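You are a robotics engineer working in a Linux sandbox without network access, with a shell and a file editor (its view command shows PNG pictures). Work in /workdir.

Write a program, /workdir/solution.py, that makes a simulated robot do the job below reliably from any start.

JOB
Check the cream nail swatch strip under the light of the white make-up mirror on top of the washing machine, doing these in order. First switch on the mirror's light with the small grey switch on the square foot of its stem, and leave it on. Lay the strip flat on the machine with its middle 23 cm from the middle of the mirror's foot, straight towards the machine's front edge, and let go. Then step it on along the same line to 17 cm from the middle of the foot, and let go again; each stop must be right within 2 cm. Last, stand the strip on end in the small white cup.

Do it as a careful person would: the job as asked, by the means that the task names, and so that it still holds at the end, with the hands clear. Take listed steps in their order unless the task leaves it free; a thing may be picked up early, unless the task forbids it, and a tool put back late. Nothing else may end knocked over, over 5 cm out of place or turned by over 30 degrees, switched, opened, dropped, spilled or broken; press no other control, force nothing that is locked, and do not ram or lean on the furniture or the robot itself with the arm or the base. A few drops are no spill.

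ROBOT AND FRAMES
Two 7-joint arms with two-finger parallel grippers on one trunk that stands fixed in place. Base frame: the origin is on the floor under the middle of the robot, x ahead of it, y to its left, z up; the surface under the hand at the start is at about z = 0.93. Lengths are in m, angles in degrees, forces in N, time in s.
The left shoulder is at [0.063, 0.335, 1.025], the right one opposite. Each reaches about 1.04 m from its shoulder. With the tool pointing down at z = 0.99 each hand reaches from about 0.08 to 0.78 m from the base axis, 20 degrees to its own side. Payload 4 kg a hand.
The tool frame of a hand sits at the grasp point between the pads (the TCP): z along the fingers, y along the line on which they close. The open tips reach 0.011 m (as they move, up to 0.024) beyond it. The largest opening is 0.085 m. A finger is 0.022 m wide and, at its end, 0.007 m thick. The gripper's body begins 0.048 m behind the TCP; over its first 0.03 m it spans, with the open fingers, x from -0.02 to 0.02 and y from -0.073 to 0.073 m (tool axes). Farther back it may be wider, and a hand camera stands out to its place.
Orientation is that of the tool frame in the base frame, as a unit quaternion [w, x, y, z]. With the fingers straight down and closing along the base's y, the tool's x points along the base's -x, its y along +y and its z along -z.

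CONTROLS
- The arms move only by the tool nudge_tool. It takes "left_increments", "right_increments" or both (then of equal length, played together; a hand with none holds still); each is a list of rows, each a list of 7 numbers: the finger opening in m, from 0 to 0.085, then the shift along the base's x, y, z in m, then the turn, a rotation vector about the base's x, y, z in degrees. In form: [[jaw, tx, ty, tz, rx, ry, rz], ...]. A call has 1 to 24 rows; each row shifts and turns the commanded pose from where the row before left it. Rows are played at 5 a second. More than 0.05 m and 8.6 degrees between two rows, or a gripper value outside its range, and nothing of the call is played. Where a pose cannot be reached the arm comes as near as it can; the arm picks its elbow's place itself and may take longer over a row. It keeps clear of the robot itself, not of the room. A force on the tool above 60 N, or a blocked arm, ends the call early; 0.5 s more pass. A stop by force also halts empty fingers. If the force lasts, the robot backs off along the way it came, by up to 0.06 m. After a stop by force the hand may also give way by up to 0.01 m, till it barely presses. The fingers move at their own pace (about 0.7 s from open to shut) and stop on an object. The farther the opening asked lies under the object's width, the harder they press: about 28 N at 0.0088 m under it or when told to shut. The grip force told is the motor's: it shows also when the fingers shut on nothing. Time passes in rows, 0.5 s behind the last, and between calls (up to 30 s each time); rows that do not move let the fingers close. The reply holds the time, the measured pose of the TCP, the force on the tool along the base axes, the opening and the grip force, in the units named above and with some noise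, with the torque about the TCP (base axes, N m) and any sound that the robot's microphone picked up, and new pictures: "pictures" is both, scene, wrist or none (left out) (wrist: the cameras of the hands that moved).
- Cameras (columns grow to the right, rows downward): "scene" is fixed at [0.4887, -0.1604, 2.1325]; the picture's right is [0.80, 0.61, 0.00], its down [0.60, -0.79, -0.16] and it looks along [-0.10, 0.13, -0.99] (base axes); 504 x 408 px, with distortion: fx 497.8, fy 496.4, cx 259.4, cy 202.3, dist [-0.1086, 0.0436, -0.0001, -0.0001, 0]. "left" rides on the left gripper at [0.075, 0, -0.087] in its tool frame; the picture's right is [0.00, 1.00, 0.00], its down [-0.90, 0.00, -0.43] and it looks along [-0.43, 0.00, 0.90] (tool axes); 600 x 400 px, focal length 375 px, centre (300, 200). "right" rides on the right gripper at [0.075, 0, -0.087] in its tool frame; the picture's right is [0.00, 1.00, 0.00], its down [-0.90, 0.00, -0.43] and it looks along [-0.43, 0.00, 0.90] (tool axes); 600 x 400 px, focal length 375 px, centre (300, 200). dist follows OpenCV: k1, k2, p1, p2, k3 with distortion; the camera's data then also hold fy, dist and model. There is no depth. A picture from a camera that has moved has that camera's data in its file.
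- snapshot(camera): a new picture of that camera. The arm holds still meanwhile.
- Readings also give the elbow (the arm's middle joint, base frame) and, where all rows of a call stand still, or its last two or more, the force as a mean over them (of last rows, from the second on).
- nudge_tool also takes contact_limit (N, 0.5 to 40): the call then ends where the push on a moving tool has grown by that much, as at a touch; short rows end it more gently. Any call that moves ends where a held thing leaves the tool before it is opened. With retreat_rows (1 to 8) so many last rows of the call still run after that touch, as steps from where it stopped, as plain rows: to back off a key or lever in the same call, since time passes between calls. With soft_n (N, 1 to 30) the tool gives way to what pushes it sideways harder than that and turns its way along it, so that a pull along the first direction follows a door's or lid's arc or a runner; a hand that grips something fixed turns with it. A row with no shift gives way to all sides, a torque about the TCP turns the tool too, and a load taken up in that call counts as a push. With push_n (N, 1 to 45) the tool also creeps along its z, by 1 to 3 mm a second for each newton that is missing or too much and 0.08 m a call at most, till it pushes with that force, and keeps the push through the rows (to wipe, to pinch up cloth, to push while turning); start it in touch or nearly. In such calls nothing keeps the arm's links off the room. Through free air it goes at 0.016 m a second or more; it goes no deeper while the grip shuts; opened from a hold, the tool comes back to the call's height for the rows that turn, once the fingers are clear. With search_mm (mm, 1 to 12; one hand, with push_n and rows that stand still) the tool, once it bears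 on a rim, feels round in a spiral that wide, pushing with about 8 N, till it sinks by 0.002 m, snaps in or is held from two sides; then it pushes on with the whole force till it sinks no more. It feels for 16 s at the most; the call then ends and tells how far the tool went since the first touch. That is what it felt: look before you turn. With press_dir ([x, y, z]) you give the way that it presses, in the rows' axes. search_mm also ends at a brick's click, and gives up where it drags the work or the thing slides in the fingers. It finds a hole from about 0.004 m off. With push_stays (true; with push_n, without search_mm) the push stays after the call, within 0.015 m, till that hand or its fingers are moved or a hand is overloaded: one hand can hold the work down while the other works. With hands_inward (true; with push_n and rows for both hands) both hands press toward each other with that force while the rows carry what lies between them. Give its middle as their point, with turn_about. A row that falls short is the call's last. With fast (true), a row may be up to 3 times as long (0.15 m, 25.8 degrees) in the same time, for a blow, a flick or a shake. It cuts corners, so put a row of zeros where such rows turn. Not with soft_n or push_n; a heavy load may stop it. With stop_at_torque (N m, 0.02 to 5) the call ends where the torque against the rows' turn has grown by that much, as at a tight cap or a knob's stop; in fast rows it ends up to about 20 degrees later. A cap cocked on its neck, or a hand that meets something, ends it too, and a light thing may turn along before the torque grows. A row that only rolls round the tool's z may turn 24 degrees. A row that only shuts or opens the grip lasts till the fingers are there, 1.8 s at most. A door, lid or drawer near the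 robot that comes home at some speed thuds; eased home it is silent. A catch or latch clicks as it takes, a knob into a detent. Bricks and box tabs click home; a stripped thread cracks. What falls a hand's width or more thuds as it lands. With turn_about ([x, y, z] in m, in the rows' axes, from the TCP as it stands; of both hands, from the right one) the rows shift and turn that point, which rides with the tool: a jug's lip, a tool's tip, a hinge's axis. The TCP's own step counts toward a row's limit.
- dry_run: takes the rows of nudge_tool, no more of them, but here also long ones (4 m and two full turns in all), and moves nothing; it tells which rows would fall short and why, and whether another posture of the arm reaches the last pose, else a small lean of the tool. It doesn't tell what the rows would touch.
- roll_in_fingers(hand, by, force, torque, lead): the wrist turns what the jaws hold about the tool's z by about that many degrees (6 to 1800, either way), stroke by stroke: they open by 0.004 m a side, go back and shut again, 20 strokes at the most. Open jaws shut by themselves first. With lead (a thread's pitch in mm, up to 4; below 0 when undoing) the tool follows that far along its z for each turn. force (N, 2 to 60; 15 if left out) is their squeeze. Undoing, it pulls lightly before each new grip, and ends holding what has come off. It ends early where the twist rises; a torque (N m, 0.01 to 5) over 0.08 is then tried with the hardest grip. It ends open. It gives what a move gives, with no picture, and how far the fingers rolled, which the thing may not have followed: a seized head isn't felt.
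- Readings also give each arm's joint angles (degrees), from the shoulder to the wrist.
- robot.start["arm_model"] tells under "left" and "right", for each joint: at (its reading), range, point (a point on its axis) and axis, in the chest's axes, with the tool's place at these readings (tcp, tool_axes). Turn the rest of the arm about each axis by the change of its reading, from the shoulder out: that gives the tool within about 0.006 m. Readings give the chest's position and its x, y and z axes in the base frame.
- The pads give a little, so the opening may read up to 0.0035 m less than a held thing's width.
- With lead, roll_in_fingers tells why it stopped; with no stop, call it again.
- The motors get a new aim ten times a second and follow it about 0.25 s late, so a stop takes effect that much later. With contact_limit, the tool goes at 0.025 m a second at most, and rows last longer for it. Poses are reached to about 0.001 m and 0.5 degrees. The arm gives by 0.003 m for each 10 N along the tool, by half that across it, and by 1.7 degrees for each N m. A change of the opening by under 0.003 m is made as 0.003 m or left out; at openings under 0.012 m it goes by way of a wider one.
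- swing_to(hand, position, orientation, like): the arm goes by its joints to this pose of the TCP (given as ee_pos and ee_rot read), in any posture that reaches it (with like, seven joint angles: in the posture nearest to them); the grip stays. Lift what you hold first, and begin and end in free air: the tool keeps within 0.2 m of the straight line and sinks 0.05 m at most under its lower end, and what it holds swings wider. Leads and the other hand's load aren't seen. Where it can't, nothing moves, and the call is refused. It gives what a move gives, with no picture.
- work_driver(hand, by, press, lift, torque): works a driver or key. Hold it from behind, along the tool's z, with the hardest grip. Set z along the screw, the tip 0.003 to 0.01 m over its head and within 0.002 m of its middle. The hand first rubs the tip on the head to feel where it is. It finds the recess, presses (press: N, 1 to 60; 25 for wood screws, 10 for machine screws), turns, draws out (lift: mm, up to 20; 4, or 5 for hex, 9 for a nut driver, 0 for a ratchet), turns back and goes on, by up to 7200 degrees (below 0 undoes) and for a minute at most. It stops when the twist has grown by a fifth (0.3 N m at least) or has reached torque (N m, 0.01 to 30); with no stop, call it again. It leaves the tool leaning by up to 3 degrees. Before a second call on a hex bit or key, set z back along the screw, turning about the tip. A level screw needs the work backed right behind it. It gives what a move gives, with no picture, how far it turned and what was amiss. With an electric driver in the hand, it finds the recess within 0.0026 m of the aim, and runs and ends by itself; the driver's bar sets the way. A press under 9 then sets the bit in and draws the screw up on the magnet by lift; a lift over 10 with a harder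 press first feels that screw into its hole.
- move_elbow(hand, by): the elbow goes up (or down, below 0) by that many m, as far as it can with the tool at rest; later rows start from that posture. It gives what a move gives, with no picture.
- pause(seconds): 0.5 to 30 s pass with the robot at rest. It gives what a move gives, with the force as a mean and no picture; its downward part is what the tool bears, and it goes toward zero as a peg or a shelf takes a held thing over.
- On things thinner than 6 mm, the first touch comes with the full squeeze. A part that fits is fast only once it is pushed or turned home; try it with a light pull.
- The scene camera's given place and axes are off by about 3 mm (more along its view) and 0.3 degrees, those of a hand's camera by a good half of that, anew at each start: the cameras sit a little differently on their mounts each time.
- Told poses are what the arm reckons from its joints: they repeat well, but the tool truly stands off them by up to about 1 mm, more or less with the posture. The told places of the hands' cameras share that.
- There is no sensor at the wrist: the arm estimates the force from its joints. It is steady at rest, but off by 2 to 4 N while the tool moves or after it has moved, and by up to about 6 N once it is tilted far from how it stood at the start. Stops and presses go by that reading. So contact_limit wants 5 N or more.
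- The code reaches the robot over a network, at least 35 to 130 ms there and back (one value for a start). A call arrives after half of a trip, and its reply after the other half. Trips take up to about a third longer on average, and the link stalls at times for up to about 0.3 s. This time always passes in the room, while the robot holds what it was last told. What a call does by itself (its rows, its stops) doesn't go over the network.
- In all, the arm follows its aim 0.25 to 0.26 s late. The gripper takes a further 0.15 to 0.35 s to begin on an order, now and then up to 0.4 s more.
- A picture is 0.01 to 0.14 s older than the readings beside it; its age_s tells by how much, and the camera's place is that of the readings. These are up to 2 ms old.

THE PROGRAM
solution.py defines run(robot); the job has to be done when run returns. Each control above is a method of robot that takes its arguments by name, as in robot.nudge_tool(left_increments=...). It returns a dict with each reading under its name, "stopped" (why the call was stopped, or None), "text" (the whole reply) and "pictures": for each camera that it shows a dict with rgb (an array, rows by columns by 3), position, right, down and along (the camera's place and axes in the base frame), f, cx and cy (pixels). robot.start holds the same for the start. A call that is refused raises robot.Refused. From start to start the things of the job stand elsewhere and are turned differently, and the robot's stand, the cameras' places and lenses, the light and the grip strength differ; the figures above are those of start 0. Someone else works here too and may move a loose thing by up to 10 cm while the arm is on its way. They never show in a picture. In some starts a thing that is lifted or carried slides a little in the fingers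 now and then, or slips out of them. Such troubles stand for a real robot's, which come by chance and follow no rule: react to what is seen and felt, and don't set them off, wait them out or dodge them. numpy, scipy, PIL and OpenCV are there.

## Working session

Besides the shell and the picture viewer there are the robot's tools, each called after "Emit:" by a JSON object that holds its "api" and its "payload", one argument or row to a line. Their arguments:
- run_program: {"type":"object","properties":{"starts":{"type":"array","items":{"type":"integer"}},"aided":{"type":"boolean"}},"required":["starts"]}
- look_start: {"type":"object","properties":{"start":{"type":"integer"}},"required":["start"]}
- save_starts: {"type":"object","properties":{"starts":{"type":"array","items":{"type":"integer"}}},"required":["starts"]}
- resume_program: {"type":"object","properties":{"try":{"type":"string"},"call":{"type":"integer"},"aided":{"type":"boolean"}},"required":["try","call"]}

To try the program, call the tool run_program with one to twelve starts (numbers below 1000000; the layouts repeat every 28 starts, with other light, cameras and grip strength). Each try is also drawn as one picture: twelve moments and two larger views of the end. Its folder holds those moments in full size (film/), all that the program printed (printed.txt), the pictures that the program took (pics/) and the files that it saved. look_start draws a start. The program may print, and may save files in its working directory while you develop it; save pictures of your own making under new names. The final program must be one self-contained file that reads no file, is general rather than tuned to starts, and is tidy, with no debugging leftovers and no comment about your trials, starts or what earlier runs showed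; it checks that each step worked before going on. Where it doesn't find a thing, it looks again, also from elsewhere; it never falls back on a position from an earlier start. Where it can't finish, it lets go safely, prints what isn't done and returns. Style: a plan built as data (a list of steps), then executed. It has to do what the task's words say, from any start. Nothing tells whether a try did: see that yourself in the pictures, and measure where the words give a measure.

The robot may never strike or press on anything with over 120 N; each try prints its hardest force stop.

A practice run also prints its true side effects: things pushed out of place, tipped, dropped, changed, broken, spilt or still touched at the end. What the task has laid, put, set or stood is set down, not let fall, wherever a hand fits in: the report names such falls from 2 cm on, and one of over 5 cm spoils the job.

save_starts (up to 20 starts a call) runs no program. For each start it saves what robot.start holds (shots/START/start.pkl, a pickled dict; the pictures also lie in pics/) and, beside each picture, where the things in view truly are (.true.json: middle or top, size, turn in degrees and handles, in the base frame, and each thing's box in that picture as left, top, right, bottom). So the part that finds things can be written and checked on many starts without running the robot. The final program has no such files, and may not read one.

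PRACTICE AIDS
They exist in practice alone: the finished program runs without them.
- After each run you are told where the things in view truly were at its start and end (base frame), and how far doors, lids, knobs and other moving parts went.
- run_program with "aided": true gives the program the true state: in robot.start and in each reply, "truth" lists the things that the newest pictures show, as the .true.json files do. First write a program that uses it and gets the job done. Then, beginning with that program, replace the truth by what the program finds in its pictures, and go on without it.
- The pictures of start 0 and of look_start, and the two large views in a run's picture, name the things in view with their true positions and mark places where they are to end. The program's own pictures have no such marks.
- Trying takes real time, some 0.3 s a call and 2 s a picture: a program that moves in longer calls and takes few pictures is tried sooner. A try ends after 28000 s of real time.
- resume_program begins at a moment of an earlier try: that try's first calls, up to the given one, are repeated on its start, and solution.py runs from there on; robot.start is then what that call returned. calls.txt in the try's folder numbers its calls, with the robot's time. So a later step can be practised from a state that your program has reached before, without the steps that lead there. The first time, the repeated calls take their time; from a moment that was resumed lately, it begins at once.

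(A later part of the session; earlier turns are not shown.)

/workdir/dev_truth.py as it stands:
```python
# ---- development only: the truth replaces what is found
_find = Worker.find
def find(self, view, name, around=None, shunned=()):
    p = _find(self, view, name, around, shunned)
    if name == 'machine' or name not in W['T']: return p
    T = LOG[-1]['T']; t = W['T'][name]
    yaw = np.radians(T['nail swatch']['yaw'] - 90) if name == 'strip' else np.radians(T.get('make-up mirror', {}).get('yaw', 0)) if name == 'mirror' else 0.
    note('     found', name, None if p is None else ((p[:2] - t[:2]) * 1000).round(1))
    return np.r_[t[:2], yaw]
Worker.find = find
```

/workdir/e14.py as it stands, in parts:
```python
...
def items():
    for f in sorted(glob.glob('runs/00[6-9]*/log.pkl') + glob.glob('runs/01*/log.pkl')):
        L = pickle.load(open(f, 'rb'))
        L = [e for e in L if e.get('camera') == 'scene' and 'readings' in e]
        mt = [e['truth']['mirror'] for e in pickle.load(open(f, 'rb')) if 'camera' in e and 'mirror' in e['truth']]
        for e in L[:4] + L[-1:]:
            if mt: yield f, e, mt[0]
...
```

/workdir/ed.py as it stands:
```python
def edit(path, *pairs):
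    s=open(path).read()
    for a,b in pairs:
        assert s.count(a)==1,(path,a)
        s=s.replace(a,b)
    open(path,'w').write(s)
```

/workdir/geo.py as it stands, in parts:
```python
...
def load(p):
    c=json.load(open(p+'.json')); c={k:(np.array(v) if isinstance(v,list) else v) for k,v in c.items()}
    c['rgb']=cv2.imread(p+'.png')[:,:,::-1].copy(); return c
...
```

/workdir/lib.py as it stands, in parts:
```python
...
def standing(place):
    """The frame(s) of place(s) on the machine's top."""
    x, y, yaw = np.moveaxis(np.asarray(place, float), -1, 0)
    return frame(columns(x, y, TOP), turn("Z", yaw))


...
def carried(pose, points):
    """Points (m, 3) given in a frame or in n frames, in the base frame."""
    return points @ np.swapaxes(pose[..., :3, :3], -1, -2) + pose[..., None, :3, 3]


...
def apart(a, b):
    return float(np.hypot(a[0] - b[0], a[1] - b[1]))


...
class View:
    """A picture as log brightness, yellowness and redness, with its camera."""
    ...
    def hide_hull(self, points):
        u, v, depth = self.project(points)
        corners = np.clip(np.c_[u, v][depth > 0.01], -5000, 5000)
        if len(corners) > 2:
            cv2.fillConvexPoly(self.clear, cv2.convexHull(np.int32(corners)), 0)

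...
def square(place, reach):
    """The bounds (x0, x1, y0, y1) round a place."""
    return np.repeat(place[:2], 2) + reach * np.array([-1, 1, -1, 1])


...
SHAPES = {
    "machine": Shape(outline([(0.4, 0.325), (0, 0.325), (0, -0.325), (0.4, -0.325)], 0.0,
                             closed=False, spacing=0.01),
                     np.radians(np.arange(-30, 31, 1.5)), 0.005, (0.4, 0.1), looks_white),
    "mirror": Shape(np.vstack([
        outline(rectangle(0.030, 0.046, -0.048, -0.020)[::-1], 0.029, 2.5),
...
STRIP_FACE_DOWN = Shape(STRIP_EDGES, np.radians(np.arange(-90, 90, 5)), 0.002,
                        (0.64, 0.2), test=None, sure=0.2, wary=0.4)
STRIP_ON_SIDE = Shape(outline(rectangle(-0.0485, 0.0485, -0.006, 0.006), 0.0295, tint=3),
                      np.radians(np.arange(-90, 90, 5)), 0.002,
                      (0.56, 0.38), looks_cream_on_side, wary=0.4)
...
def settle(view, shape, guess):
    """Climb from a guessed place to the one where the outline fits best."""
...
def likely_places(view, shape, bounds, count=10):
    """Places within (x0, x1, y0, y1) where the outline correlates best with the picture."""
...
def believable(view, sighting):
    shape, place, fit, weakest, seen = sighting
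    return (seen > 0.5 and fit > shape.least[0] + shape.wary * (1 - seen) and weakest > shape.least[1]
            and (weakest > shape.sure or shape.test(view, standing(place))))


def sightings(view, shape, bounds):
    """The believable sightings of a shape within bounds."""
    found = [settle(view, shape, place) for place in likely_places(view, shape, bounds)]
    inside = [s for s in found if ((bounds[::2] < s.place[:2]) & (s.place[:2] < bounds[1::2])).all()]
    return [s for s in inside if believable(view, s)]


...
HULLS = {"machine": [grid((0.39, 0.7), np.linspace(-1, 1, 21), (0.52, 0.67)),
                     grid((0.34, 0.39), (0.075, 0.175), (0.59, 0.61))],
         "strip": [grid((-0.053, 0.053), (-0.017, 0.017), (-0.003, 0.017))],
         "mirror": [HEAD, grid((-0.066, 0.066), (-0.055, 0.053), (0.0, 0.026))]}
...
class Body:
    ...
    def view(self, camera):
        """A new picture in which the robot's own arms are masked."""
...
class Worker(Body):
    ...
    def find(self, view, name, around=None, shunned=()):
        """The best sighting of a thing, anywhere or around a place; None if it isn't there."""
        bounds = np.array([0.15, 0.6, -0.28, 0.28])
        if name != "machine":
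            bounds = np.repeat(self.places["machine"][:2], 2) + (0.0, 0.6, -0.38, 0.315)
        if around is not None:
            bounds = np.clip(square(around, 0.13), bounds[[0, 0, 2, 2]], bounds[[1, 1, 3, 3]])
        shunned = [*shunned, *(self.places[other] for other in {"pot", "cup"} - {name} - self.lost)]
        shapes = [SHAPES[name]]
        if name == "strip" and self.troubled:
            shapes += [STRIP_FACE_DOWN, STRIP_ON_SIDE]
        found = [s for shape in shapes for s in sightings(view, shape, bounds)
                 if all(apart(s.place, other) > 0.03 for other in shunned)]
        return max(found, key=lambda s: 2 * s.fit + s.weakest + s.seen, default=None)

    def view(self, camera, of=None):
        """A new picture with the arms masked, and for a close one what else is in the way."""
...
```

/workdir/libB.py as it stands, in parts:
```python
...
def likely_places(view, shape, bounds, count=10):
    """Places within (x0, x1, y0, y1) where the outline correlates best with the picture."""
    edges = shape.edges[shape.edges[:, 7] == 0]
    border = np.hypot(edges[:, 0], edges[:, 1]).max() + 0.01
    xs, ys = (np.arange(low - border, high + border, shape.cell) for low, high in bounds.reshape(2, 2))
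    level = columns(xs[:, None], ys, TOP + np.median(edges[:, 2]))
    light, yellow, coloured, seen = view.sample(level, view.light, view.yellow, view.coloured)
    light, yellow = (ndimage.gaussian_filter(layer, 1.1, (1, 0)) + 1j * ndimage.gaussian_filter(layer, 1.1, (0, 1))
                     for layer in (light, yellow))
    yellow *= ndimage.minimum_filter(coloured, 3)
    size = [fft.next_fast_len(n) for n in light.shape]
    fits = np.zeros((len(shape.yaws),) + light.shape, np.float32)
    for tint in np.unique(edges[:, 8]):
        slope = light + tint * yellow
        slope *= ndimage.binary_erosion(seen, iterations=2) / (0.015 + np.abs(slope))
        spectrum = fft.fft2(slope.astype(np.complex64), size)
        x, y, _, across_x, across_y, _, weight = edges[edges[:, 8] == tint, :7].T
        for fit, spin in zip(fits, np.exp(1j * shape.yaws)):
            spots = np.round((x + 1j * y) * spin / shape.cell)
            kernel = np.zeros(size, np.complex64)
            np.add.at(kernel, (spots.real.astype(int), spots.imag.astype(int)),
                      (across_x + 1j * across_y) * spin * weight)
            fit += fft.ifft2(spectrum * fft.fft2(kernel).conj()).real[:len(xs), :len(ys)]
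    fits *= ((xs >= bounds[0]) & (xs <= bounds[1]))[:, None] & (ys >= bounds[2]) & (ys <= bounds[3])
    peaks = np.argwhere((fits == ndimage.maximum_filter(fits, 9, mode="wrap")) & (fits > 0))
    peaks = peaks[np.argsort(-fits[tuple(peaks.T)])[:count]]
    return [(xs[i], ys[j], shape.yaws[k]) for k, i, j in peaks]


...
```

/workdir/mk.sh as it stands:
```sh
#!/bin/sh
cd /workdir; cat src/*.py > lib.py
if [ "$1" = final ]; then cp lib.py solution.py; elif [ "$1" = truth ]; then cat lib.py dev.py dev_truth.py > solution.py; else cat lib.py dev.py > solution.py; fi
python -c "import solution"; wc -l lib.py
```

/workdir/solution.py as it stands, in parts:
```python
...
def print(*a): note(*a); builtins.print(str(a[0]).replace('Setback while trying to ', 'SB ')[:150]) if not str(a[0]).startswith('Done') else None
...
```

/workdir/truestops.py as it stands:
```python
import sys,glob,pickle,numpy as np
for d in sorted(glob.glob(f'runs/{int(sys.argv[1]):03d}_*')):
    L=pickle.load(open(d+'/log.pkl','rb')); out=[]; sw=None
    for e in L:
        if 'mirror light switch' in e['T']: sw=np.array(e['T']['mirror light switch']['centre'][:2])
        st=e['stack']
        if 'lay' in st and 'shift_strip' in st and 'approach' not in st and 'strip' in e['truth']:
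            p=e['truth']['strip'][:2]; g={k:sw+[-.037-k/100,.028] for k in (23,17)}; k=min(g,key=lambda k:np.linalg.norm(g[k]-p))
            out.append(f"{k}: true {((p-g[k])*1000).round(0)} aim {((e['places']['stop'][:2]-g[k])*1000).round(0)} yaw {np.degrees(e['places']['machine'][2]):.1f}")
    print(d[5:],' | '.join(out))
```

Emit:
{"api": "run_program", "payload": {
  "starts": [11204,11203,11206],
  "aided": true
}}

```text
start 11204: the program ran to its end; ended at 168 s after 73 calls; force stops 0; side effects: none; picture: runs/031_start11204/film.png
truly, at the start (base frame, m): mirror light switch middle [0.904, -0.075, 0.958], turned to -0.0 degrees (shut 0.0, open 24.0); nail swatch middle [0.779, -0.194, 0.937], turned 90.0 degrees; washer top top [0.675, -0.025, 0.93], turned -90.0 degrees; rinsing cup middle [0.834, 0.167, 0.968], turned -16.0 degrees; washer power button middle [0.344, -0.205, 0.84], slid to -0.0 (shut 0.0, open 0.002); washer soap drawer middle [0.427, 0.191, 0.85], slid to 0.0 (shut 0.0, open 0.2); washer program dial middle [0.336, -0.02, 0.856], turned to -0.0 degrees (shut 0.0, open 315.0); washer start button middle [0.344, -0.31, 0.84], slid to -0.0 (shut 0.0, open 0.002)
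truly, at the end (base frame, m): mirror light switch middle [0.902, -0.076, 0.958], turned to 24.0 degrees (shut 0.0, open 24.0); nail swatch middle [0.833, 0.165, 0.989], turned -131.0 degrees; washer top top [0.675, -0.025, 0.93], turned -90.0 degrees; rinsing cup middle [0.834, 0.167, 0.968], turned -16.0 degrees; lint screen middle [0.5, -0.54, 0.954], turned 0.0 degrees; dryer water tank middle [0.418, -0.482, 0.848], slid to 0.0 (shut 0.0, open 0.2); lint ball middle [0.47, -0.7, 0.935], turned 150.0 degrees; washer soap drawer middle [0.427, 0.191, 0.85], slid to 0.0 (shut 0.0, open 0.2); lint ball middle [0.44, -0.74, 0.935], turned 0.0 degrees; dryer program dial middle [0.336, -0.695, 0.856], turned to -0.0 degrees (shut 0.0, open 315.0); water heater dial middle [0.485, 0.748, 0.96], turned to 90.0 degrees (shut 0.0, open 180.0); lint ball middle [0.57, -0.73, 0.935], turned 100.0 degrees
truly, parts that move: mirror light switch turns from 0 (shut) to 24 (open) degrees: -0 at the start, -0 to 24 on the way, 24 at the end; washer power button slides from 0 (shut) to 2 (open) mm: -0 at the start, -0 to -0 on the way, -0 at the end; washer soap drawer slides from 0 (shut) to 200 (open) mm: 0 at the start, 0 to 0 on the way, 0 at the end; washer program dial turns from 0 (shut) to 315 (open) degrees: -0 at the start, -0 to -0 on the way, -0 at the end; washer start button slides from 0 (shut) to 2 (open) mm: -0 at the start, -0 to -0 on the way, -0 at the end; water heater dial turns from 0 (shut) to 180 (open) degrees: 90 at the start, 90 to 90 on the way, 90 at the end; dryer water tank slides from 0 (shut) to 200 (open) mm: 0 at the start, 0 to 0 on the way, 0 at the end; make-up mirror lid turns from 0 (shut) to 92 (open) degrees: -0 at the start, -0 to -0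 on the way, -0 at the end

start 11203: the program ran to its end; ended at 161 s after 72 calls; force stops 0; side effects: none; picture: runs/031_start11203/film.png
truly, at the start (base frame, m): mirror light switch middle [0.94, -0.098, 0.958], turned to -0.0 degrees (shut 0.0, open 24.0); nail swatch middle [0.549, -0.33, 0.937], turned 90.0 degrees; washer top top [0.725, -0.025, 0.93], turned -90.0 degrees; rinsing cup middle [0.453, 0.216, 0.968], turned -112.0 degrees; washer power button middle [0.394, -0.205, 0.84], slid to -0.0 (shut 0.0, open 0.002); washer program dial middle [0.386, -0.02, 0.856], turned to -0.0 degrees (shut 0.0, open 315.0); washer soap drawer middle [0.477, 0.191, 0.85], slid to 0.0 (shut 0.0, open 0.2); washer start button middle [0.394, -0.31, 0.84], slid to -0.0 (shut 0.0, open 0.002); gel polish pot middle [0.67, -0.208, 0.939], turned 0.0 degrees
truly, at the end (base frame, m): mirror light switch middle [0.94, -0.096, 0.958], turned to 24.0 degrees (shut 0.0, open 24.0); nail swatch middle [0.45, 0.218, 0.989], turned -9.0 degrees; washer top top [0.725, -0.025, 0.93], turned -90.0 degrees; rinsing cup middle [0.454, 0.216, 0.968], turned -111.0 degrees; lint screen middle [0.55, -0.54, 0.954], turned 0.0 degrees; washer start button middle [0.394, -0.31, 0.84], slid to -0.0 (shut 0.0, open 0.002); dryer water tank middle [0.468, -0.482, 0.848], slid to 0.0 (shut 0.0, open 0.2); washer power button middle [0.394, -0.205, 0.84], slid to -0.0 (shut 0.0, open 0.002); washer soap drawer middle [0.477, 0.191, 0.85], slid to 0.0 (shut 0.0, open 0.2); dryer program dial middle [0.386, -0.695, 0.856], turned to -0.0 degrees (shut 0.0, open 315.0)
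truly, parts that move: mirror light switch turns from 0 (shut) to 24 (open) degrees: -0 at the start, -0 to 24 on the way, 24 at the end; washer power button slides from 0 (shut) to 2 (open) mm: -0 at the start, -0 to -0 on the way, -0 at the end; washer program dial turns from 0 (shut) to 315 (open) degrees: -0 at the start, -0 to -0 on the way, -0 at the end; washer soap drawer slides from 0 (shut) to 200 (open) mm: 0 at the start, 0 to 0 on the way, 0 at the end; washer start button slides from 0 (shut) to 2 (open) mm: -0 at the start, -0 to -0 on the way, -0 at the end; dryer water tank slides from 0 (shut) to 200 (open) mm: 0 at the start, 0 to 0 on the way, 0 at the end; dryer program dial turns from 0 (shut) to 315 (open) degrees: -0 at the start, -0 to -0 on the way, -0 at the end; make-up mirror lid turns from 0 (shut) to 92 (open) degrees: -0 at the start, -0 to -0 on the way, -0 at the end

start 11206: the program ran to its end; ended at 157 s after 72 calls; force stops 0; side effects: none; picture: runs/031_start11206/film.png
truly, at the start (base frame, m): mirror light switch middle [0.682, -0.107, 0.958], turned to -0.0 degrees (shut 0.0, open 24.0); nail swatch middle [0.408, -0.264, 0.937], turned 90.0 degrees; washer top top [0.675, -0.025, 0.93], turned -90.0 degrees; rinsing cup middle [0.448, 0.135, 0.968], turned 113.0 degrees; make-up mirror head middle [0.645, -0.048, 1.13], turned to 0.0 degrees (shut 0.0, open 60.0); washer program dial middle [0.336, -0.02, 0.856], turned to -0.0 degrees (shut 0.0, open 315.0); washer soap drawer middle [0.427, 0.191, 0.85], slid to 0.0 (shut 0.0, open 0.2); washer power button middle [0.344, -0.205, 0.84], slid to -0.0 (shut 0.0, open 0.002); washer start button middle [0.344, -0.31, 0.84], slid to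 -0.0 (shut 0.0, open 0.002); make-up mirror lid middle [0.615, -0.11, 0.956], turned to -0.0 degrees (shut 0.0, open 92.0); make-up mirror middle [0.645, -0.074, 1.03], turned 0.0 degrees
truly, at the end (base frame, m): mirror light switch middle [0.682, -0.105, 0.958], turned to 24.0 degrees (shut 0.0, open 24.0); nail swatch middle [0.447, 0.139, 0.989], turned -11.0 degrees; washer top top [0.675, -0.025, 0.93], turned -90.0 degrees; rinsing cup middle [0.448, 0.135, 0.968], turned 113.0 degrees; lint screen middle [0.5, -0.54, 0.954], turned 0.0 degrees; dryer water tank middle [0.418, -0.482, 0.848], slid to 0.0 (shut 0.0, open 0.2); washer power button middle [0.344, -0.205, 0.84], slid to -0.0 (shut 0.0, open 0.002); lint ball middle [0.47, -0.7, 0.935], turned 150.0 degrees; washer soap drawer middle [0.427, 0.191, 0.85], slid to 0.0 (shut 0.0, open 0.2); lint ball middle [0.44, -0.74, 0.935], turned 0.0 degrees; dryer program dial middle [0.336, -0.695, 0.856], turned to -0.0 degrees (shut 0.0, open 315.0); gel polish pot middle [0.687, -0.31, 0.939], turned 0.0 degrees; lint ball middle [0.57, -0.73, 0.935], turned 100.0 degrees
truly, parts that move: mirror light switch turns from 0 (shut) to 24 (open) degrees: -0 at the start, -0 to 24 on the way, 24 at the end; make-up mirror head turns from 0 (shut) to 60 (open) degrees: 0 at the start, 0 to 0 on the way, 0 at the end; washer program dial turns from 0 (shut) to 315 (open) degrees: -0 at the start, -0 to -0 on the way, -0 at the end; washer soap drawer slides from 0 (shut) to 200 (open) mm: 0 at the start, 0 to 0 on the way, 0 at the end; washer power button slides from 0 (shut) to 2 (open) mm: -0 at the start, -0 to -0 on the way, -0 at the end; washer start button slides from 0 (shut) to 2 (open) mm: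 -0 at the start, -0 to -0 on the way, -0 at the end; make-up mirror lid turns from 0 (shut) to 92 (open) degrees: -0 at the start, -0 to -0 on the way, -0 at the end; dryer water tank slides from 0 (shut) to 200 (open) mm: 0 at the start, 0 to 0 on the way, 0 at the end
```

```bash
cd /workdir && cp final_v4.py solution.py && python truestops.py 31; python brief.py 31 | cut -c1-420; sed -n '/-> choose/,/^Done/p' runs/031_start11204/dev.txt | head -16 | cut -c1-220
cat > q1.py <<'E'
import glob,json,cv2,sys
from lib import *
# what the hand's camera measured for the mirror in an unaided try
for f in sorted(glob.glob(f'runs/{sys.argv[1]}/pics/*.png'))[3:14]:
    p=json.load(open(f[:-3]+'json')); p['rgb']=cv2.imread(f)[...,::-1]; v=View(p)
    c=np.array([float(sys.argv[2]),float(sys.argv[3])])
    print(f[-13:],[(s.place[:2].round(4).tolist(),round(float(np.degrees(s.place[2])),1),round(float(s.fit),2),round(float(s.seen),2)) for s in sightings(v,SHAPES['mirror'],square(c,0.06))][:2])
E
python q1.py 030_start11206 .645 -.072
```

```text
031_start11203 23: true [-1.  4.] aim [-1.  5.] yaw -0.3 | 17: true [-1.  4.] aim [-1.  5.] yaw -0.3
031_start11204 23: true [1. 7.] aim [1. 7.] yaw -0.2 | 17: true [4. 5.] aim [1. 7.] yaw -0.2
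031_start11206 23: true [3. 3.] aim [4. 3.] yaw -0.2 | 17: true [4. 3.] aim [4. 3.] yaw -0.2
== runs/031_start11203
3:Cright,0.7854,1.0472 5:mirror 0.2 e[-0.6 4.2] glow -0.43 9:low 0.0257 13:mirror 0.2 e[-0.5 4. ] glow 0.17 DONE
 14:Cright,0.,0.2618,0.,0. 14:Cright,0.,0.2618,0.,0.,0. 16:strip 0.0 e[-0.1 2.9] 29:strip -0.4 e[-0.1 3. ] DONE
 31:Cright,0.,0.2618,0.,0. 31:Cright,0.,0.7854,0.,0.,0. 33:strip -0.4 e[-0.8 3. ] 47:strip 0.4 e[-1.1 3. ] DONE
 49:Cright,0.,0.8378,-0.039,0.,1.3963,3.1416,-0.06 49:Cright,0.,0.8378,-0.039,0.,1.3963,3.1416,-0.06 51:strip 0.4 e[-0.6 3. ] 58:Cright,1.3963,3.1416,-0.06 61:cup 0.0 e[0.9 2.1] 72:incup True DONE
== runs/031_start11204
3:Cright,1.0472,1.0472 5:mirror 0.0 e[-0.2 4.6] glow -0.36 13:mirror -1.1 e[1.1 5.9] glow 0.19 DONE
 14:Cright,0.,0.5236,0.,0. 14:Cright,0.,0.5236,0.,0.,0. 16:strip 0.0 e[-0.4 4.2] 29:strip 0.0 e[-0.7 3.2] DONE
 31:Cright,0.,0.5236,0.,0. 31:Cleft,0.,0.7854,0.,0.,0. 35:strip -0.2 e[-2. -0.7] 48:strip -0.2 e[-2.5 0.6] DONE
 50:Cleft,0.,0.8378,-0.039,0.,-0.6981,-3.1416,-0.06 50:Cleft,0.,0.8378,-0.039,0.,-0.6981,-3.1416,-0.06 52:strip -0.2 e[-2.8 0.9] 59:Cleft,-0.6981,-3.1416,-0.06 63:cup 0.0 e[-2. -0.4] 73:incup True DONE
== runs/031_start11206
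3:Cright,1.0472,0.8727 5:mirror -0.2 e[3.9 2.8] glow -0.42 9:low 0.0262 14:mirror 0.0 e[4.3 2.4] glow 0.06 DONE
 15:Cright,0.,0.2618,0.,0. 15:Cright,0.,0.2618,0.,0.,0. 17:strip 0.0 e[1.5 0.1] 30:strip 0.3 e[1.7 0.2] DONE
 32:Cright,0.,0.2618,0.,0. 32:Cright,0.,0.5236,-0.02,0.,0. 34:strip -0.2 e[0.2 0.3] 47:strip -0.2 e[0.8 0.3] DONE
 49:Cright,0.,0.6981,-0.039,0.,1.3963,3.1416,0.06 49:Cright,0.,0.6981,-0.039,0.,1.3963,3.1416,0.06 51:strip -0.4 e[ 0.3 -0.1] 58:Cright,1.3963,3.1416,0.06 61:cup 0.0 e[-1.5 2.7] 72:incup True DONE
  -> choose 3.0s ('right', array([[1.0472, 1.0472]]))
  4 t23.6 nudge r [0.8578, -0.1332, 1.0616] q[1, 57, 14, 41, -72, 68, 84] w0.0851 F[-0.3, 1.7, -0.5]  
  5 snap right {'mirror': [0.867, -0.041], 'strip': [0.779, -0.194, 0.937], 'cup': [0.834, 0.167, 0.968], 'pot': [0.811, -0.31, 0.939]} (90.0, 0)
  -> inspect 0.3s mirror [ 0.867 -0.036] 0.0 e[-0.2  4.6] glow -0.36
  6 t26.0 nudge r [0.8574, -0.133, 1.0624] q[1, 57, 14, 41, -72, 67, 84] w0.0 F[0.5, 1.7, -1.6]  
  7 t30.7 nudge r [0.8963, -0.0727, 0.9921] q[5, 68, 13, 29, -72, 62, 81] w0.0 F[-3.1, 0.5, -0.2]  
  8 snap right {'mirror': [0.867, -0.041], 'strip': [0.779, -0.194, 0.937], 'cup': [0.834, 0.167, 0.968], 'pot': [0.811, -0.31, 0.939]} (90.0, 0)
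  -> has_left 0.0s ('mirror', False)
  9 t33.9 nudge r [0.8958, -0.0689, 0.9789] q[5, 68, 11, 32, -73, 60, 86] w0.0 F[-3.5, 2.7, 17.1] click 
  -> lower 0.0s 0.0
  10 t35.3 nudge r [0.8958, -0.0727, 0.9919] q[5, 68, 12, 29, -71, 62, 81] w0.0 F[-0.5, 1.8, -0.1]  
  11 t36.5 nudge r [0.8632, -0.129, 1.0604] q[1, 58, 14, 38, -72, 68, 83] w0.0 F[-0.8, 0.9, -1.0]  
  12 t38.4 nudge r [0.8633, -0.1291, 1.0618] q[1, 58, 14, 38, -71, 68, 83] w0.0851 F[0.2, 2.1, -0.3]  
  13 snap right {'mirror': [0.865, -0.044], 'strip': [0.779, -0.194, 0.937], 'cup': [0.834, 0.167, 0.968], 'pot': [0.811, -0.31, 0.939]} (90.0, 0)
  -> inspect 0.3s mirror [ 0.866 -0.038] -1.1 e[1.1 5.9] glow 0.19
Done: switch on the mirror's light
005_scene.png [([0.6521, -0.0656], 0.2, 0.79, 0.6)]
008_right.png [([0.6491, -0.0709], -0.6, 0.65, 1.0)]
012_right.png []
019_right.png [([0.6491, -0.0707], 0.2, 0.69, 1.0)]
020_scene.png [([0.6519, -0.0654], 0.3, 0.78, 0.6)]
023_right.png []
027_right.png []
039_right.png []
040_scene.png [([0.6519, -0.0654], 0.3, 0.78, 0.6)]
044_scene.png [([0.6521, -0.0654], 0.2, 0.77, 0.6)]
047_right.png []
```

```bash
cd /workdir && cat > q2.py <<'E'
import glob,json,cv2,sys
from lib import *
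for n in ('023_right','039_right','040_scene','044_scene','047_right','063_right'):
    f=f'runs/030_start11206/pics/{n}.png'
    p=json.load(open(f[:-3]+'json')); p['rgb']=cv2.imread(f)[...,::-1]; v=View(p)
    c=np.array([.415,-.077]) if n>'03' else np.array([.408,-.264])
    ss=sightings(v,SHAPES['strip'],square(c,0.13))
    print(n,[(s.place[:2].round(4).tolist(),round(float(np.degrees(s.place[2])),1),*np.round([s.fit,s.weakest,s.seen,2*s.fit+s.weakest+s.seen],2).tolist()) for s in ss])
E
python q2.py
```

```text
023_right []
039_right [([0.4196, -0.0735], 0.0, 0.73, 0.59, 1.0, 3.05)]
040_scene [([0.4018, -0.084], 95.8, 0.57, 0.49, 1.0, 2.64), ([0.4278, -0.0659], 0.4, 0.55, 0.44, 1.0, 2.54)]
044_scene [([0.4261, -0.0657], -0.1, 0.7, 0.64, 1.0, 3.03)]
047_right [([0.4198, -0.0734], -0.2, 0.78, 0.71, 1.0, 3.27), ([0.4046, -0.0732], -0.4, 0.56, 0.19, 1.0, 2.3)]
063_right [([0.4191, -0.0737], -0.2, 0.73, 0.61, 1.0, 3.06), ([0.4039, -0.0737], 0.0, 0.53, 0.15, 1.0, 2.21)]
```

View /workdir/runs/030_start11206/pics/039_right.png

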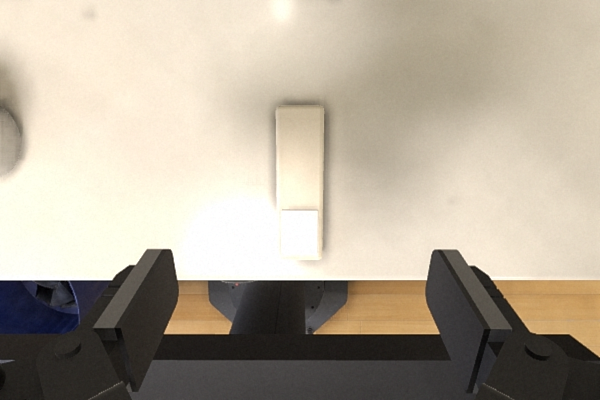

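```bash
cd /workdir && cat > q3.py <<'E'
import glob,json,cv2,sys,collections
from lib import *
rng=np.random.default_rng(0)
for n in ('039_right','047_right','063_right'):
    f=f'runs/030_start11206/pics/{n}.png'
    p=json.load(open(f[:-3]+'json')); p['rgb']=cv2.imread(f)[...,::-1]; v=View(p); C=collections.Counter()
    for k in range(20):
        b=square(np.array([.419,-.074])+rng.normal(0,.002,2),0.13); b[0]=.352+rng.normal(0,.003)
        ss=sightings(v,SHAPES['strip'],b); s=max(ss,key=lambda s:2*s.fit+s.weakest+s.seen,default=None)
        C[s and (round(float(s.place[0]),3),round(float(s.fit),1))]+=1
    print(n,dict(C))
E
python q3.py; ls *.pkl; sed -n 1,30p e50.py
```

```text
039_right {(0.42, 0.7): 19, (0.407, 0.6): 1}
047_right {(0.42, 0.8): 20}
063_right {(0.419, 0.7): 18, (0.404, 0.5): 2}
A.pkl
D.pkl
cand_cup.pkl
cand_mirror.pkl
cand_strip.pkl
e14.pkl
e20.pkl
e31.pkl
e39.pkl
e42_set.pkl
e44.pkl
e50.pkl
incup.pkl
p4.pkl
p9_0.pkl
# fallen-strip shapes: false and true sightings, old and new score
import pickle,numpy as np,L,multiprocessing as mp,libA,lib
keep=pickle.load(open('e42_set.pkl','rb'))
keep=[e for i,e in enumerate(keep) if e['run'] in(15,16,17,22) or i%4==0]
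def job(e):
    p=L.pic(e); base=L.view(e); s=e['T'].get('nail swatch'); out=[]
    for n in ('machine','mirror'):
        if n=='mirror' or e['kind']!='close':
            for pts in lib.HULLS[n]: base.hide_hull(L.carried(L.standing(e['pl'][n]),pts))
    b=np.repeat(e['pl']['machine'][:2], 2) + (0.0, 0.6, -0.38, 0.315)
    if e['kind']=='close': b=np.clip(L.square(e['pl']['strip'],0.13),b[[0,0,2,2]],b[[1,1,3,3]])
    for m in (libA,lib):
        v=m.View(p); v.clear=base.clear
        shapes=[m.SHAPES['strip'],m.STRIP_FACE_DOWN,m.STRIP_ON_SIDE]
        found=[(k,r) for k,sh in enumerate(shapes) for r in m.sightings(v,sh,b) if all(L.apart(r.place,e['truth'][o])>.03 for o in('cup','pot') if o in e['truth'])]
        key=(lambda x:x[1].fit+x[1].weakest/2) if m is libA else (lambda x:2*x[1].fit+x[1].weakest+x[1].seen)
        k,r=max(found,key=key,default=(None,None))
        out.append(None if r is None else (k,round(L.apart(r.place,s['centre']),3) if s else 9,round(float(r.fit),2),round(float(r.weakest),2),round(float(r.seen),2)))
    return e['id'],e['kind'],s and (s['tilt'],s['centre'][2]),out
with mp.Pool(2) as P: R=P.map(job,keep,4)
pickle.dump(R,open('e50.pkl','wb'))
cls=lambda o:'none' if o is None else ('ok%d'%o[0] if o[1]<.015 else 'FALSE')
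import collections
print(len(R),collections.Counter((cls(r[3][0]),cls(r[3][1])) for r in R))
for r in R:
    if cls(r[3][0])!=cls(r[3][1]): print(r)
```

```bash
cd /workdir && cat L.py | head -30; cp final_v4.py libA.py; sed 's/ndimage.maximum_filter(fits, 9, mode="wrap")/ndimage.maximum_filter(fits, (9, 5, 5), mode="wrap")/' final_v4.py > libB.py; cmp libA.py libB.py
python - <<'E'
import pickle,collections
k=pickle.load(open('/workdir/e42_set.pkl','rb')); print(len(k),collections.Counter(e['kind'] for e in k),k[0].keys())
E
```

```text
import pickle,sys,glob,cv2,numpy as np
from lib import *
ST=pickle.load(open('shots/0/start.pkl','rb')); ARMS={h:Arm(ST,h) for h in HANDS}
def log(*runs):
    out=[]
    for run in runs:
        for d in sorted(glob.glob(f'runs/{int(run):03d}_*/log.pkl')):
            L=pickle.load(open(d,'rb')); s=d.split('start')[1].split('/')[0]
            for e in L:
                if 'mirror light switch' in e['T']: e['truth']['mirror']=np.array(e['T']['mirror light switch']['pivot'][:2])-[.037,-.033]
            for e in L: e['run']=int(run); e['start']=s; e['id']=f"{run}/{s}:{e['n']}"
            out+=L
    return out
def pic(e):
    p=dict(e['picture']); p['rgb']=cv2.imdecode(p['rgb'],1); return p
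def view(e):
    v=View(pic(e)); r=e['readings']
    for h,a in ARMS.items():
        c,rad=a.spheres(np.radians([r[h+'_joint angles']]),min(r[h+'_gripper_width'],WIDE)); v.hide_spheres(c[0],rad+.002)
    return v
def draw(v,pts,im,col=(0,255,0),k=1):
    u,w,d=v.project(pts)
    for a,b in zip(u,w):
        if abs(a)<5000 and abs(b)<5000: cv2.circle(im,(int(round((a+.5)*k-.5)),int(round((b+.5)*k-.5))),0 if k==1 else 1,col,-1)
def bgr(v,mask=False):
    im=np.ascontiguousarray(v.camera['rgb'][:,:,::-1])
    if mask: im[(v.clear>0)!=(cv2.erode(v.clear,None)>0)]=(255,0,255)
    return im
def sheet(tiles,cols,out='m1.png'):
    h=max(t.shape[0] for t in tiles); w=max(t.shape[1] for t in tiles)
libA.py libB.py differ: byte 17117, line 375
670 Counter({'close': 354, 'scene': 239, 'lookout': 77}) dict_keys(['n', 'camera', 'picture', 'T', 'truth', 'readings', 'places', 'held', 'stack', 'run', 'start', 'id', 'pl', 'kind'])
```

```bash
cd /workdir && cat > q4.py <<'E'
import glob,json,cv2,sys,collections,pickle,multiprocessing as mp,numpy as np,importlib
mods=[importlib.import_module(m) for m in sys.argv[2:]]; A=mods[0]
files=[f for f in sorted(glob.glob('runs/0[23]*/pics/*.png')) if 'scene' not in f and '/000_' not in f and not f.startswith(('runs/022','runs/029'))]
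def job(f):
    p=json.load(open(f[:-3]+'json')); p['rgb']=cv2.imread(f)[...,::-1]; v=A.View(p)
    if v.eye[2]<1.09 or v.eye[2]>1.25 or v.axes[2,2]>-.3: return None
    c=(v.eye+v.axes[2]*(A.TOP-v.eye[2])/v.axes[2,2])[:2]; rng=np.random.default_rng(1); out=[]
    for k in range(3):
        b=A.square(c+rng.normal(0,.003,2),0.11); row=[]
        for m in mods:
            s=max(m.sightings(v,m.SHAPES['strip'],b),key=lambda s:2*s.fit+s.weakest+s.seen,default=None)
            row.append(s and (s.place,2*s.fit+s.weakest+s.seen))
        out.append(row)
        if not any(row): return None
    return f,out
with mp.Pool(2) as P: R=[r for r in P.map(job,files,8) if r]
pickle.dump(R,open(sys.argv[1],'wb')); C=[collections.Counter() for m in mods]
for f,out in R:
    best=max((x for row in out for x in row if x),key=lambda x:x[1])
    res=[[('none' if x is None else 'ok' if A.apart(x[0],best[0])<.006 else 'off') for x in row] for row in out]
    for row in res:
        for c,x in zip(C,row): c[x]+=1
    if any(x!='ok' for row in res for x in row): print(f[5:],round(best[1],2),[[x and (round(1000*A.apart(x[0],best[0])),round(float(x[1]),2)) for x in row] for row in out])
print(len(files),len(R),C)
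E
export OMP_NUM_THREADS=1; time python q4.py q4.pkl libA libB > q4.out 2>&1; tail -40 q4.out | cut -c1-200
```

```text
020_start1400/pics/030_left.png 3.4 [[(0, 3.38), (0, 3.38)], [(0, 3.39), (0, 3.39)], [(0, 3.4), None]]
020_start1417/pics/033_right.png 2.35 [[(0, 2.34), (0, 2.34)], [(0, 2.34), (0, 2.34)], [(0, 2.35), (33, 2.21)]]
021_start2812/pics/031_left.png 2.92 [[(1, 2.89), (1, 2.89)], [(0, 2.92), (0, 2.92)], [None, (0, 2.89)]]
021_start2814/pics/119_left.png 2.03 [[(14, 2.01), (1, 2.03)], [(15, 2.01), (0, 2.03)], [(16, 2.01), (16, 2.01)]]
024_start5604/pics/051_left.png 2.51 [[(2, 2.3), (2, 2.3)], [(0, 2.51), (0, 2.51)], [(17, 2.04), (17, 2.04)]]
024_start5612/pics/029_left.png 2.79 [[(0, 2.79), (0, 2.79)], [None, (0, 2.78)], [(0, 2.79), (0, 2.79)]]
024_start5618/pics/063_right.png 2.95 [[None, (0, 2.94)], [(0, 2.94), (0, 2.94)], [None, (0, 2.95)]]
026_start8419/pics/029_left.png 3.38 [[None, (0, 3.38)], [(0, 3.38), (0, 3.38)], [(0, 3.38), (0, 3.38)]]
026_start8427/pics/029_left.png 3.23 [[(0, 3.22), (0, 3.22)], [None, (0, 3.23)], [(0, 3.22), (0, 3.22)]]
028_start1413/pics/056_right.png 3.33 [[(0, 3.32), (0, 3.32)], [(0, 3.33), None], [(0, 3.33), (0, 3.33)]]
030_start11206/pics/071_right.png 2.83 [[(0, 2.79), (0, 2.79)], [None, (0, 2.83)], [(0, 2.81), (0, 2.81)]]
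030_start11208/pics/019_right.png 2.0 [[(0, 2.0), (0, 2.0)], [(0, 1.99), (0, 1.99)], [(18, 1.95), (18, 1.96)]]
1032 629 [Counter({'ok': 1875, 'none': 7, 'off': 5}), Counter({'ok': 1881, 'off': 4, 'none': 2})]
real	7m47.065s
user	15m3.032s
sys	0m14.534s
```

```bash
cd /workdir && python - <<'E'
from ed import edit
edit('src/2_see.py',
('''def sightings(view, shape, bounds):
    """The believable sightings of a shape within bounds."""
    found = [settle(view, shape, place) for place in likely_places(view, shape, bounds)]
''','''def sightings(view, shape, bounds, guesses=()):
    """The believable sightings of a shape within bounds, guessed places being tried as well."""
    found = [settle(view, shape, place) for place in [*likely_places(view, shape, bounds), *guesses]]
'''))
edit('src/5_job.py',
('''        bounds = np.array([0.15, 0.6, -0.28, 0.28])
''','''        bounds, guesses = np.array([0.15, 0.6, -0.28, 0.28]), []
'''),
('''bounds[[1, 1, 3, 3]])
''','''bounds[[1, 1, 3, 3]])
            guesses = [around, around + (0, 0, np.pi)]
'''),
("sightings(view, shape, bounds)\n                 if all","sightings(view, shape, bounds, guesses)\n                 if all"))
E
cat src/*.py > lib.py; awk 'length>106' lib.py | wc -l
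cat > q5.py <<'E'
import json,cv2,pickle,collections,multiprocessing as mp,numpy as np,lib,L
from lib import *
key=lambda s:2*s.fit+s.weakest+s.seen
def load(f):
    p=json.load(open(f[:-3]+'json')); p['rgb']=cv2.imread(f)[...,::-1]; return View(p)
R=dict(pickle.load(open('q4.pkl','rb')))
hard=['runs/'+l.split()[0] for l in open('q4.out') if '.png' in l]+[f'runs/030_start11206/pics/{n}_right.png' for n in('039','063')]
def job(f):
    v=load(f); ref=max((x for row in R[f] for x in row if x),key=lambda x:x[1])[0]; rng=np.random.default_rng(0); C=collections.Counter()
    for k in range(20):
        g=ref+np.r_[rng.normal(0,.003,2),rng.normal(0,.02)+np.pi*(k%2)]; b=square(g,.13)
        old=sightings(v,SHAPES['strip'],b); extra=[s for s in (settle(v,SHAPES['strip'],x) for x in (g,g+(0,0,np.pi))) if believable(v,s)]
        for n,ss in(('old',old),('new',old+extra)):
            s=max(ss,key=key,default=None); C[n+(' none' if s is None else ' ok' if apart(s.place,ref)<.006 else ' off')]+=1
    return f,dict(sorted(C.items()))
def job2(e):
    v=L.view(e); s=e['T'].get('nail swatch'); g=e['pl']['strip']
    for pts in HULLS['mirror']: v.hide_hull(carried(standing(e['pl']['mirror']),pts))
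    b=np.repeat(e['pl']['machine'][:2],2)+(0,.6,-.38,.315); b=np.clip(square(g,.13),b[[0,0,2,2]],b[[1,1,3,3]]); out=[]
    for gs in((),(g,g+(0,0,np.pi))):
        f=[r for sh in(SHAPES['strip'],STRIP_FACE_DOWN,STRIP_ON_SIDE) for r in sightings(v,sh,b,gs) if all(apart(r.place,e['truth'][o])>.03 for o in('cup','pot') if o in e['truth'])]
        r=max(f,key=key,default=None); out.append('none' if r is None else 'ok' if s and apart(r.place,s['centre'])<.009 else 'off')
    return tuple(out)
with mp.Pool(2) as P:
    for r in P.imap(job,hard): print(*r,flush=True)
    print(collections.Counter(P.map(job2,[e for e in pickle.load(open('e42_set.pkl','rb')) if e['kind']=='close'],4)))
E
export OMP_NUM_THREADS=1; time python q5.py
```

```text
0
runs/020_start1400/pics/030_left.png {'new off': 1, 'new ok': 19, 'old none': 3, 'old ok': 17}
runs/020_start1417/pics/033_right.png {'new ok': 20, 'old off': 2, 'old ok': 18}
runs/021_start2812/pics/031_left.png {'new none': 1, 'new ok': 19, 'old none': 4, 'old ok': 16}
runs/021_start2814/pics/119_left.png {'new off': 5, 'new ok': 15, 'old off': 20}
runs/024_start5604/pics/051_left.png {'new off': 3, 'new ok': 17, 'old off': 11, 'old ok': 9}
runs/024_start5612/pics/029_left.png {'new ok': 20, 'old none': 6, 'old ok': 14}
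runs/024_start5618/pics/063_right.png {'new none': 1, 'new off': 1, 'new ok': 18, 'old none': 8, 'old ok': 12}
runs/026_start8419/pics/029_left.png {'new off': 1, 'new ok': 19, 'old none': 3, 'old ok': 17}
runs/026_start8427/pics/029_left.png {'new ok': 20, 'old none': 4, 'old ok': 16}
runs/028_start1413/pics/056_right.png {'new ok': 20, 'old ok': 20}
runs/030_start11206/pics/071_right.png {'new none': 1, 'new ok': 19, 'old none': 5, 'old ok': 15}
runs/030_start11208/pics/019_right.png {'new off': 11, 'new ok': 9, 'old off': 16, 'old ok': 4}multiprocessing.pool.RemoteTraceback: 
"""
Traceback (most recent call last):
  File "/workdir/q5.py", line 9, in job
    v=load(f); ref=max((x for row in R[f] for x in row if x),key=lambda x:x[1])[0]; rng=np.random.default_rng(0); C=collections.Counter()
                                     ~^^^
KeyError: 'runs/030_start11206/pics/039_right.png'
"""

The above exception was the direct cause of the following exception:

Traceback (most recent call last):
  File "/workdir/q5.py", line 25, in <module>
    for r in P.imap(job,hard): print(*r,flush=True)
             ~~~~~~^^^^^^^^^^
KeyError: 'runs/030_start11206/pics/039_right.png'

real	0m31.751s
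user	1m0.255s
sys	0m0.912s
```

```bash
cd /workdir && python - <<'E'
from ed import edit
edit('q5.py',("hard=['runs/'+l.split()[0] for l in open('q4.out') if '.png' in l]+[","hard=["),("def job(f):","for f in hard: R[f]=[[(np.array([.4194,-.0736,0]),1)]]\ndef job(f):"),("for k in range(20)","for k in range(60)"))
E
export OMP_NUM_THREADS=1; time python q5.py
```

```text
runs/030_start11206/pics/039_right.png {'new off': 1, 'new ok': 59, 'old none': 22, 'old off': 14, 'old ok': 24}
runs/030_start11206/pics/063_right.png {'new off': 1, 'new ok': 59, 'old none': 10, 'old off': 24, 'old ok': 26}
Counter({('ok', 'ok'): 350, ('none', 'none'): 4})
real	3m9.559s
user	6m7.022s
sys	0m5.158s
```

```bash
cd /workdir && python - <<'E'
import cv2,numpy as np
t=[cv2.imread(f'runs/{f}') for f in('021_start2814/pics/119_left.png','024_start5604/pics/051_left.png','030_start11208/pics/019_right.png','020_start1417/pics/033_right.png')]
cv2.imwrite('m1.png',np.vstack([np.hstack(t[:2]),np.hstack(t[2:])]))
E
```

```text
(no output)
```

View /workdir/m1.png

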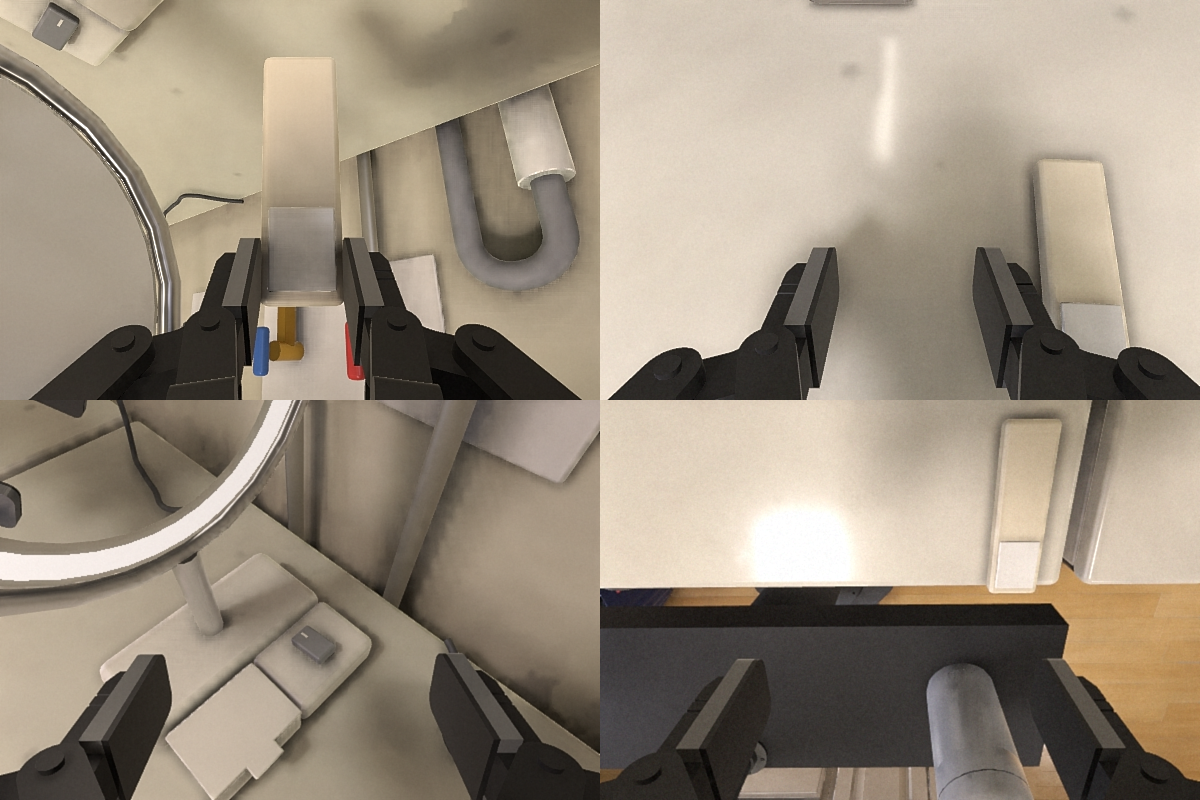

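```bash
cd /workdir && ./mk.sh final && cp solution.py final_v5.py && rm -rf src_v5 && cp -r src src_v5 && md5sum solution.py && diff final_v4.py final_v5.py; awk 'length>106' solution.py | wc -l; ls runs | grep -c -E "start140[0-9][0-9]$"
```

```text
1252 lib.py
017989f2777224e55b386b964ce48b22  solution.py
386,388c386,388
< def sightings(view, shape, bounds):
<     """The believable sightings of a shape within bounds."""
<     found = [settle(view, shape, place) for place in likely_places(view, shape, bounds)]
---
> def sightings(view, shape, bounds, guesses=()):
>     """The believable sightings of a shape within bounds, guessed places being tried as well."""
>     found = [settle(view, shape, place) for place in [*likely_places(view, shape, bounds), *guesses]]
882c882
<         bounds = np.array([0.15, 0.6, -0.28, 0.28])
---
>         bounds, guesses = np.array([0.15, 0.6, -0.28, 0.28]), []
886a887
>             guesses = [around, around + (0, 0, np.pi)]
891c892
<         found = [s for shape in shapes for s in sightings(view, shape, bounds)
---
>         found = [s for shape in shapes for s in sightings(view, shape, bounds, guesses)
0
0
```

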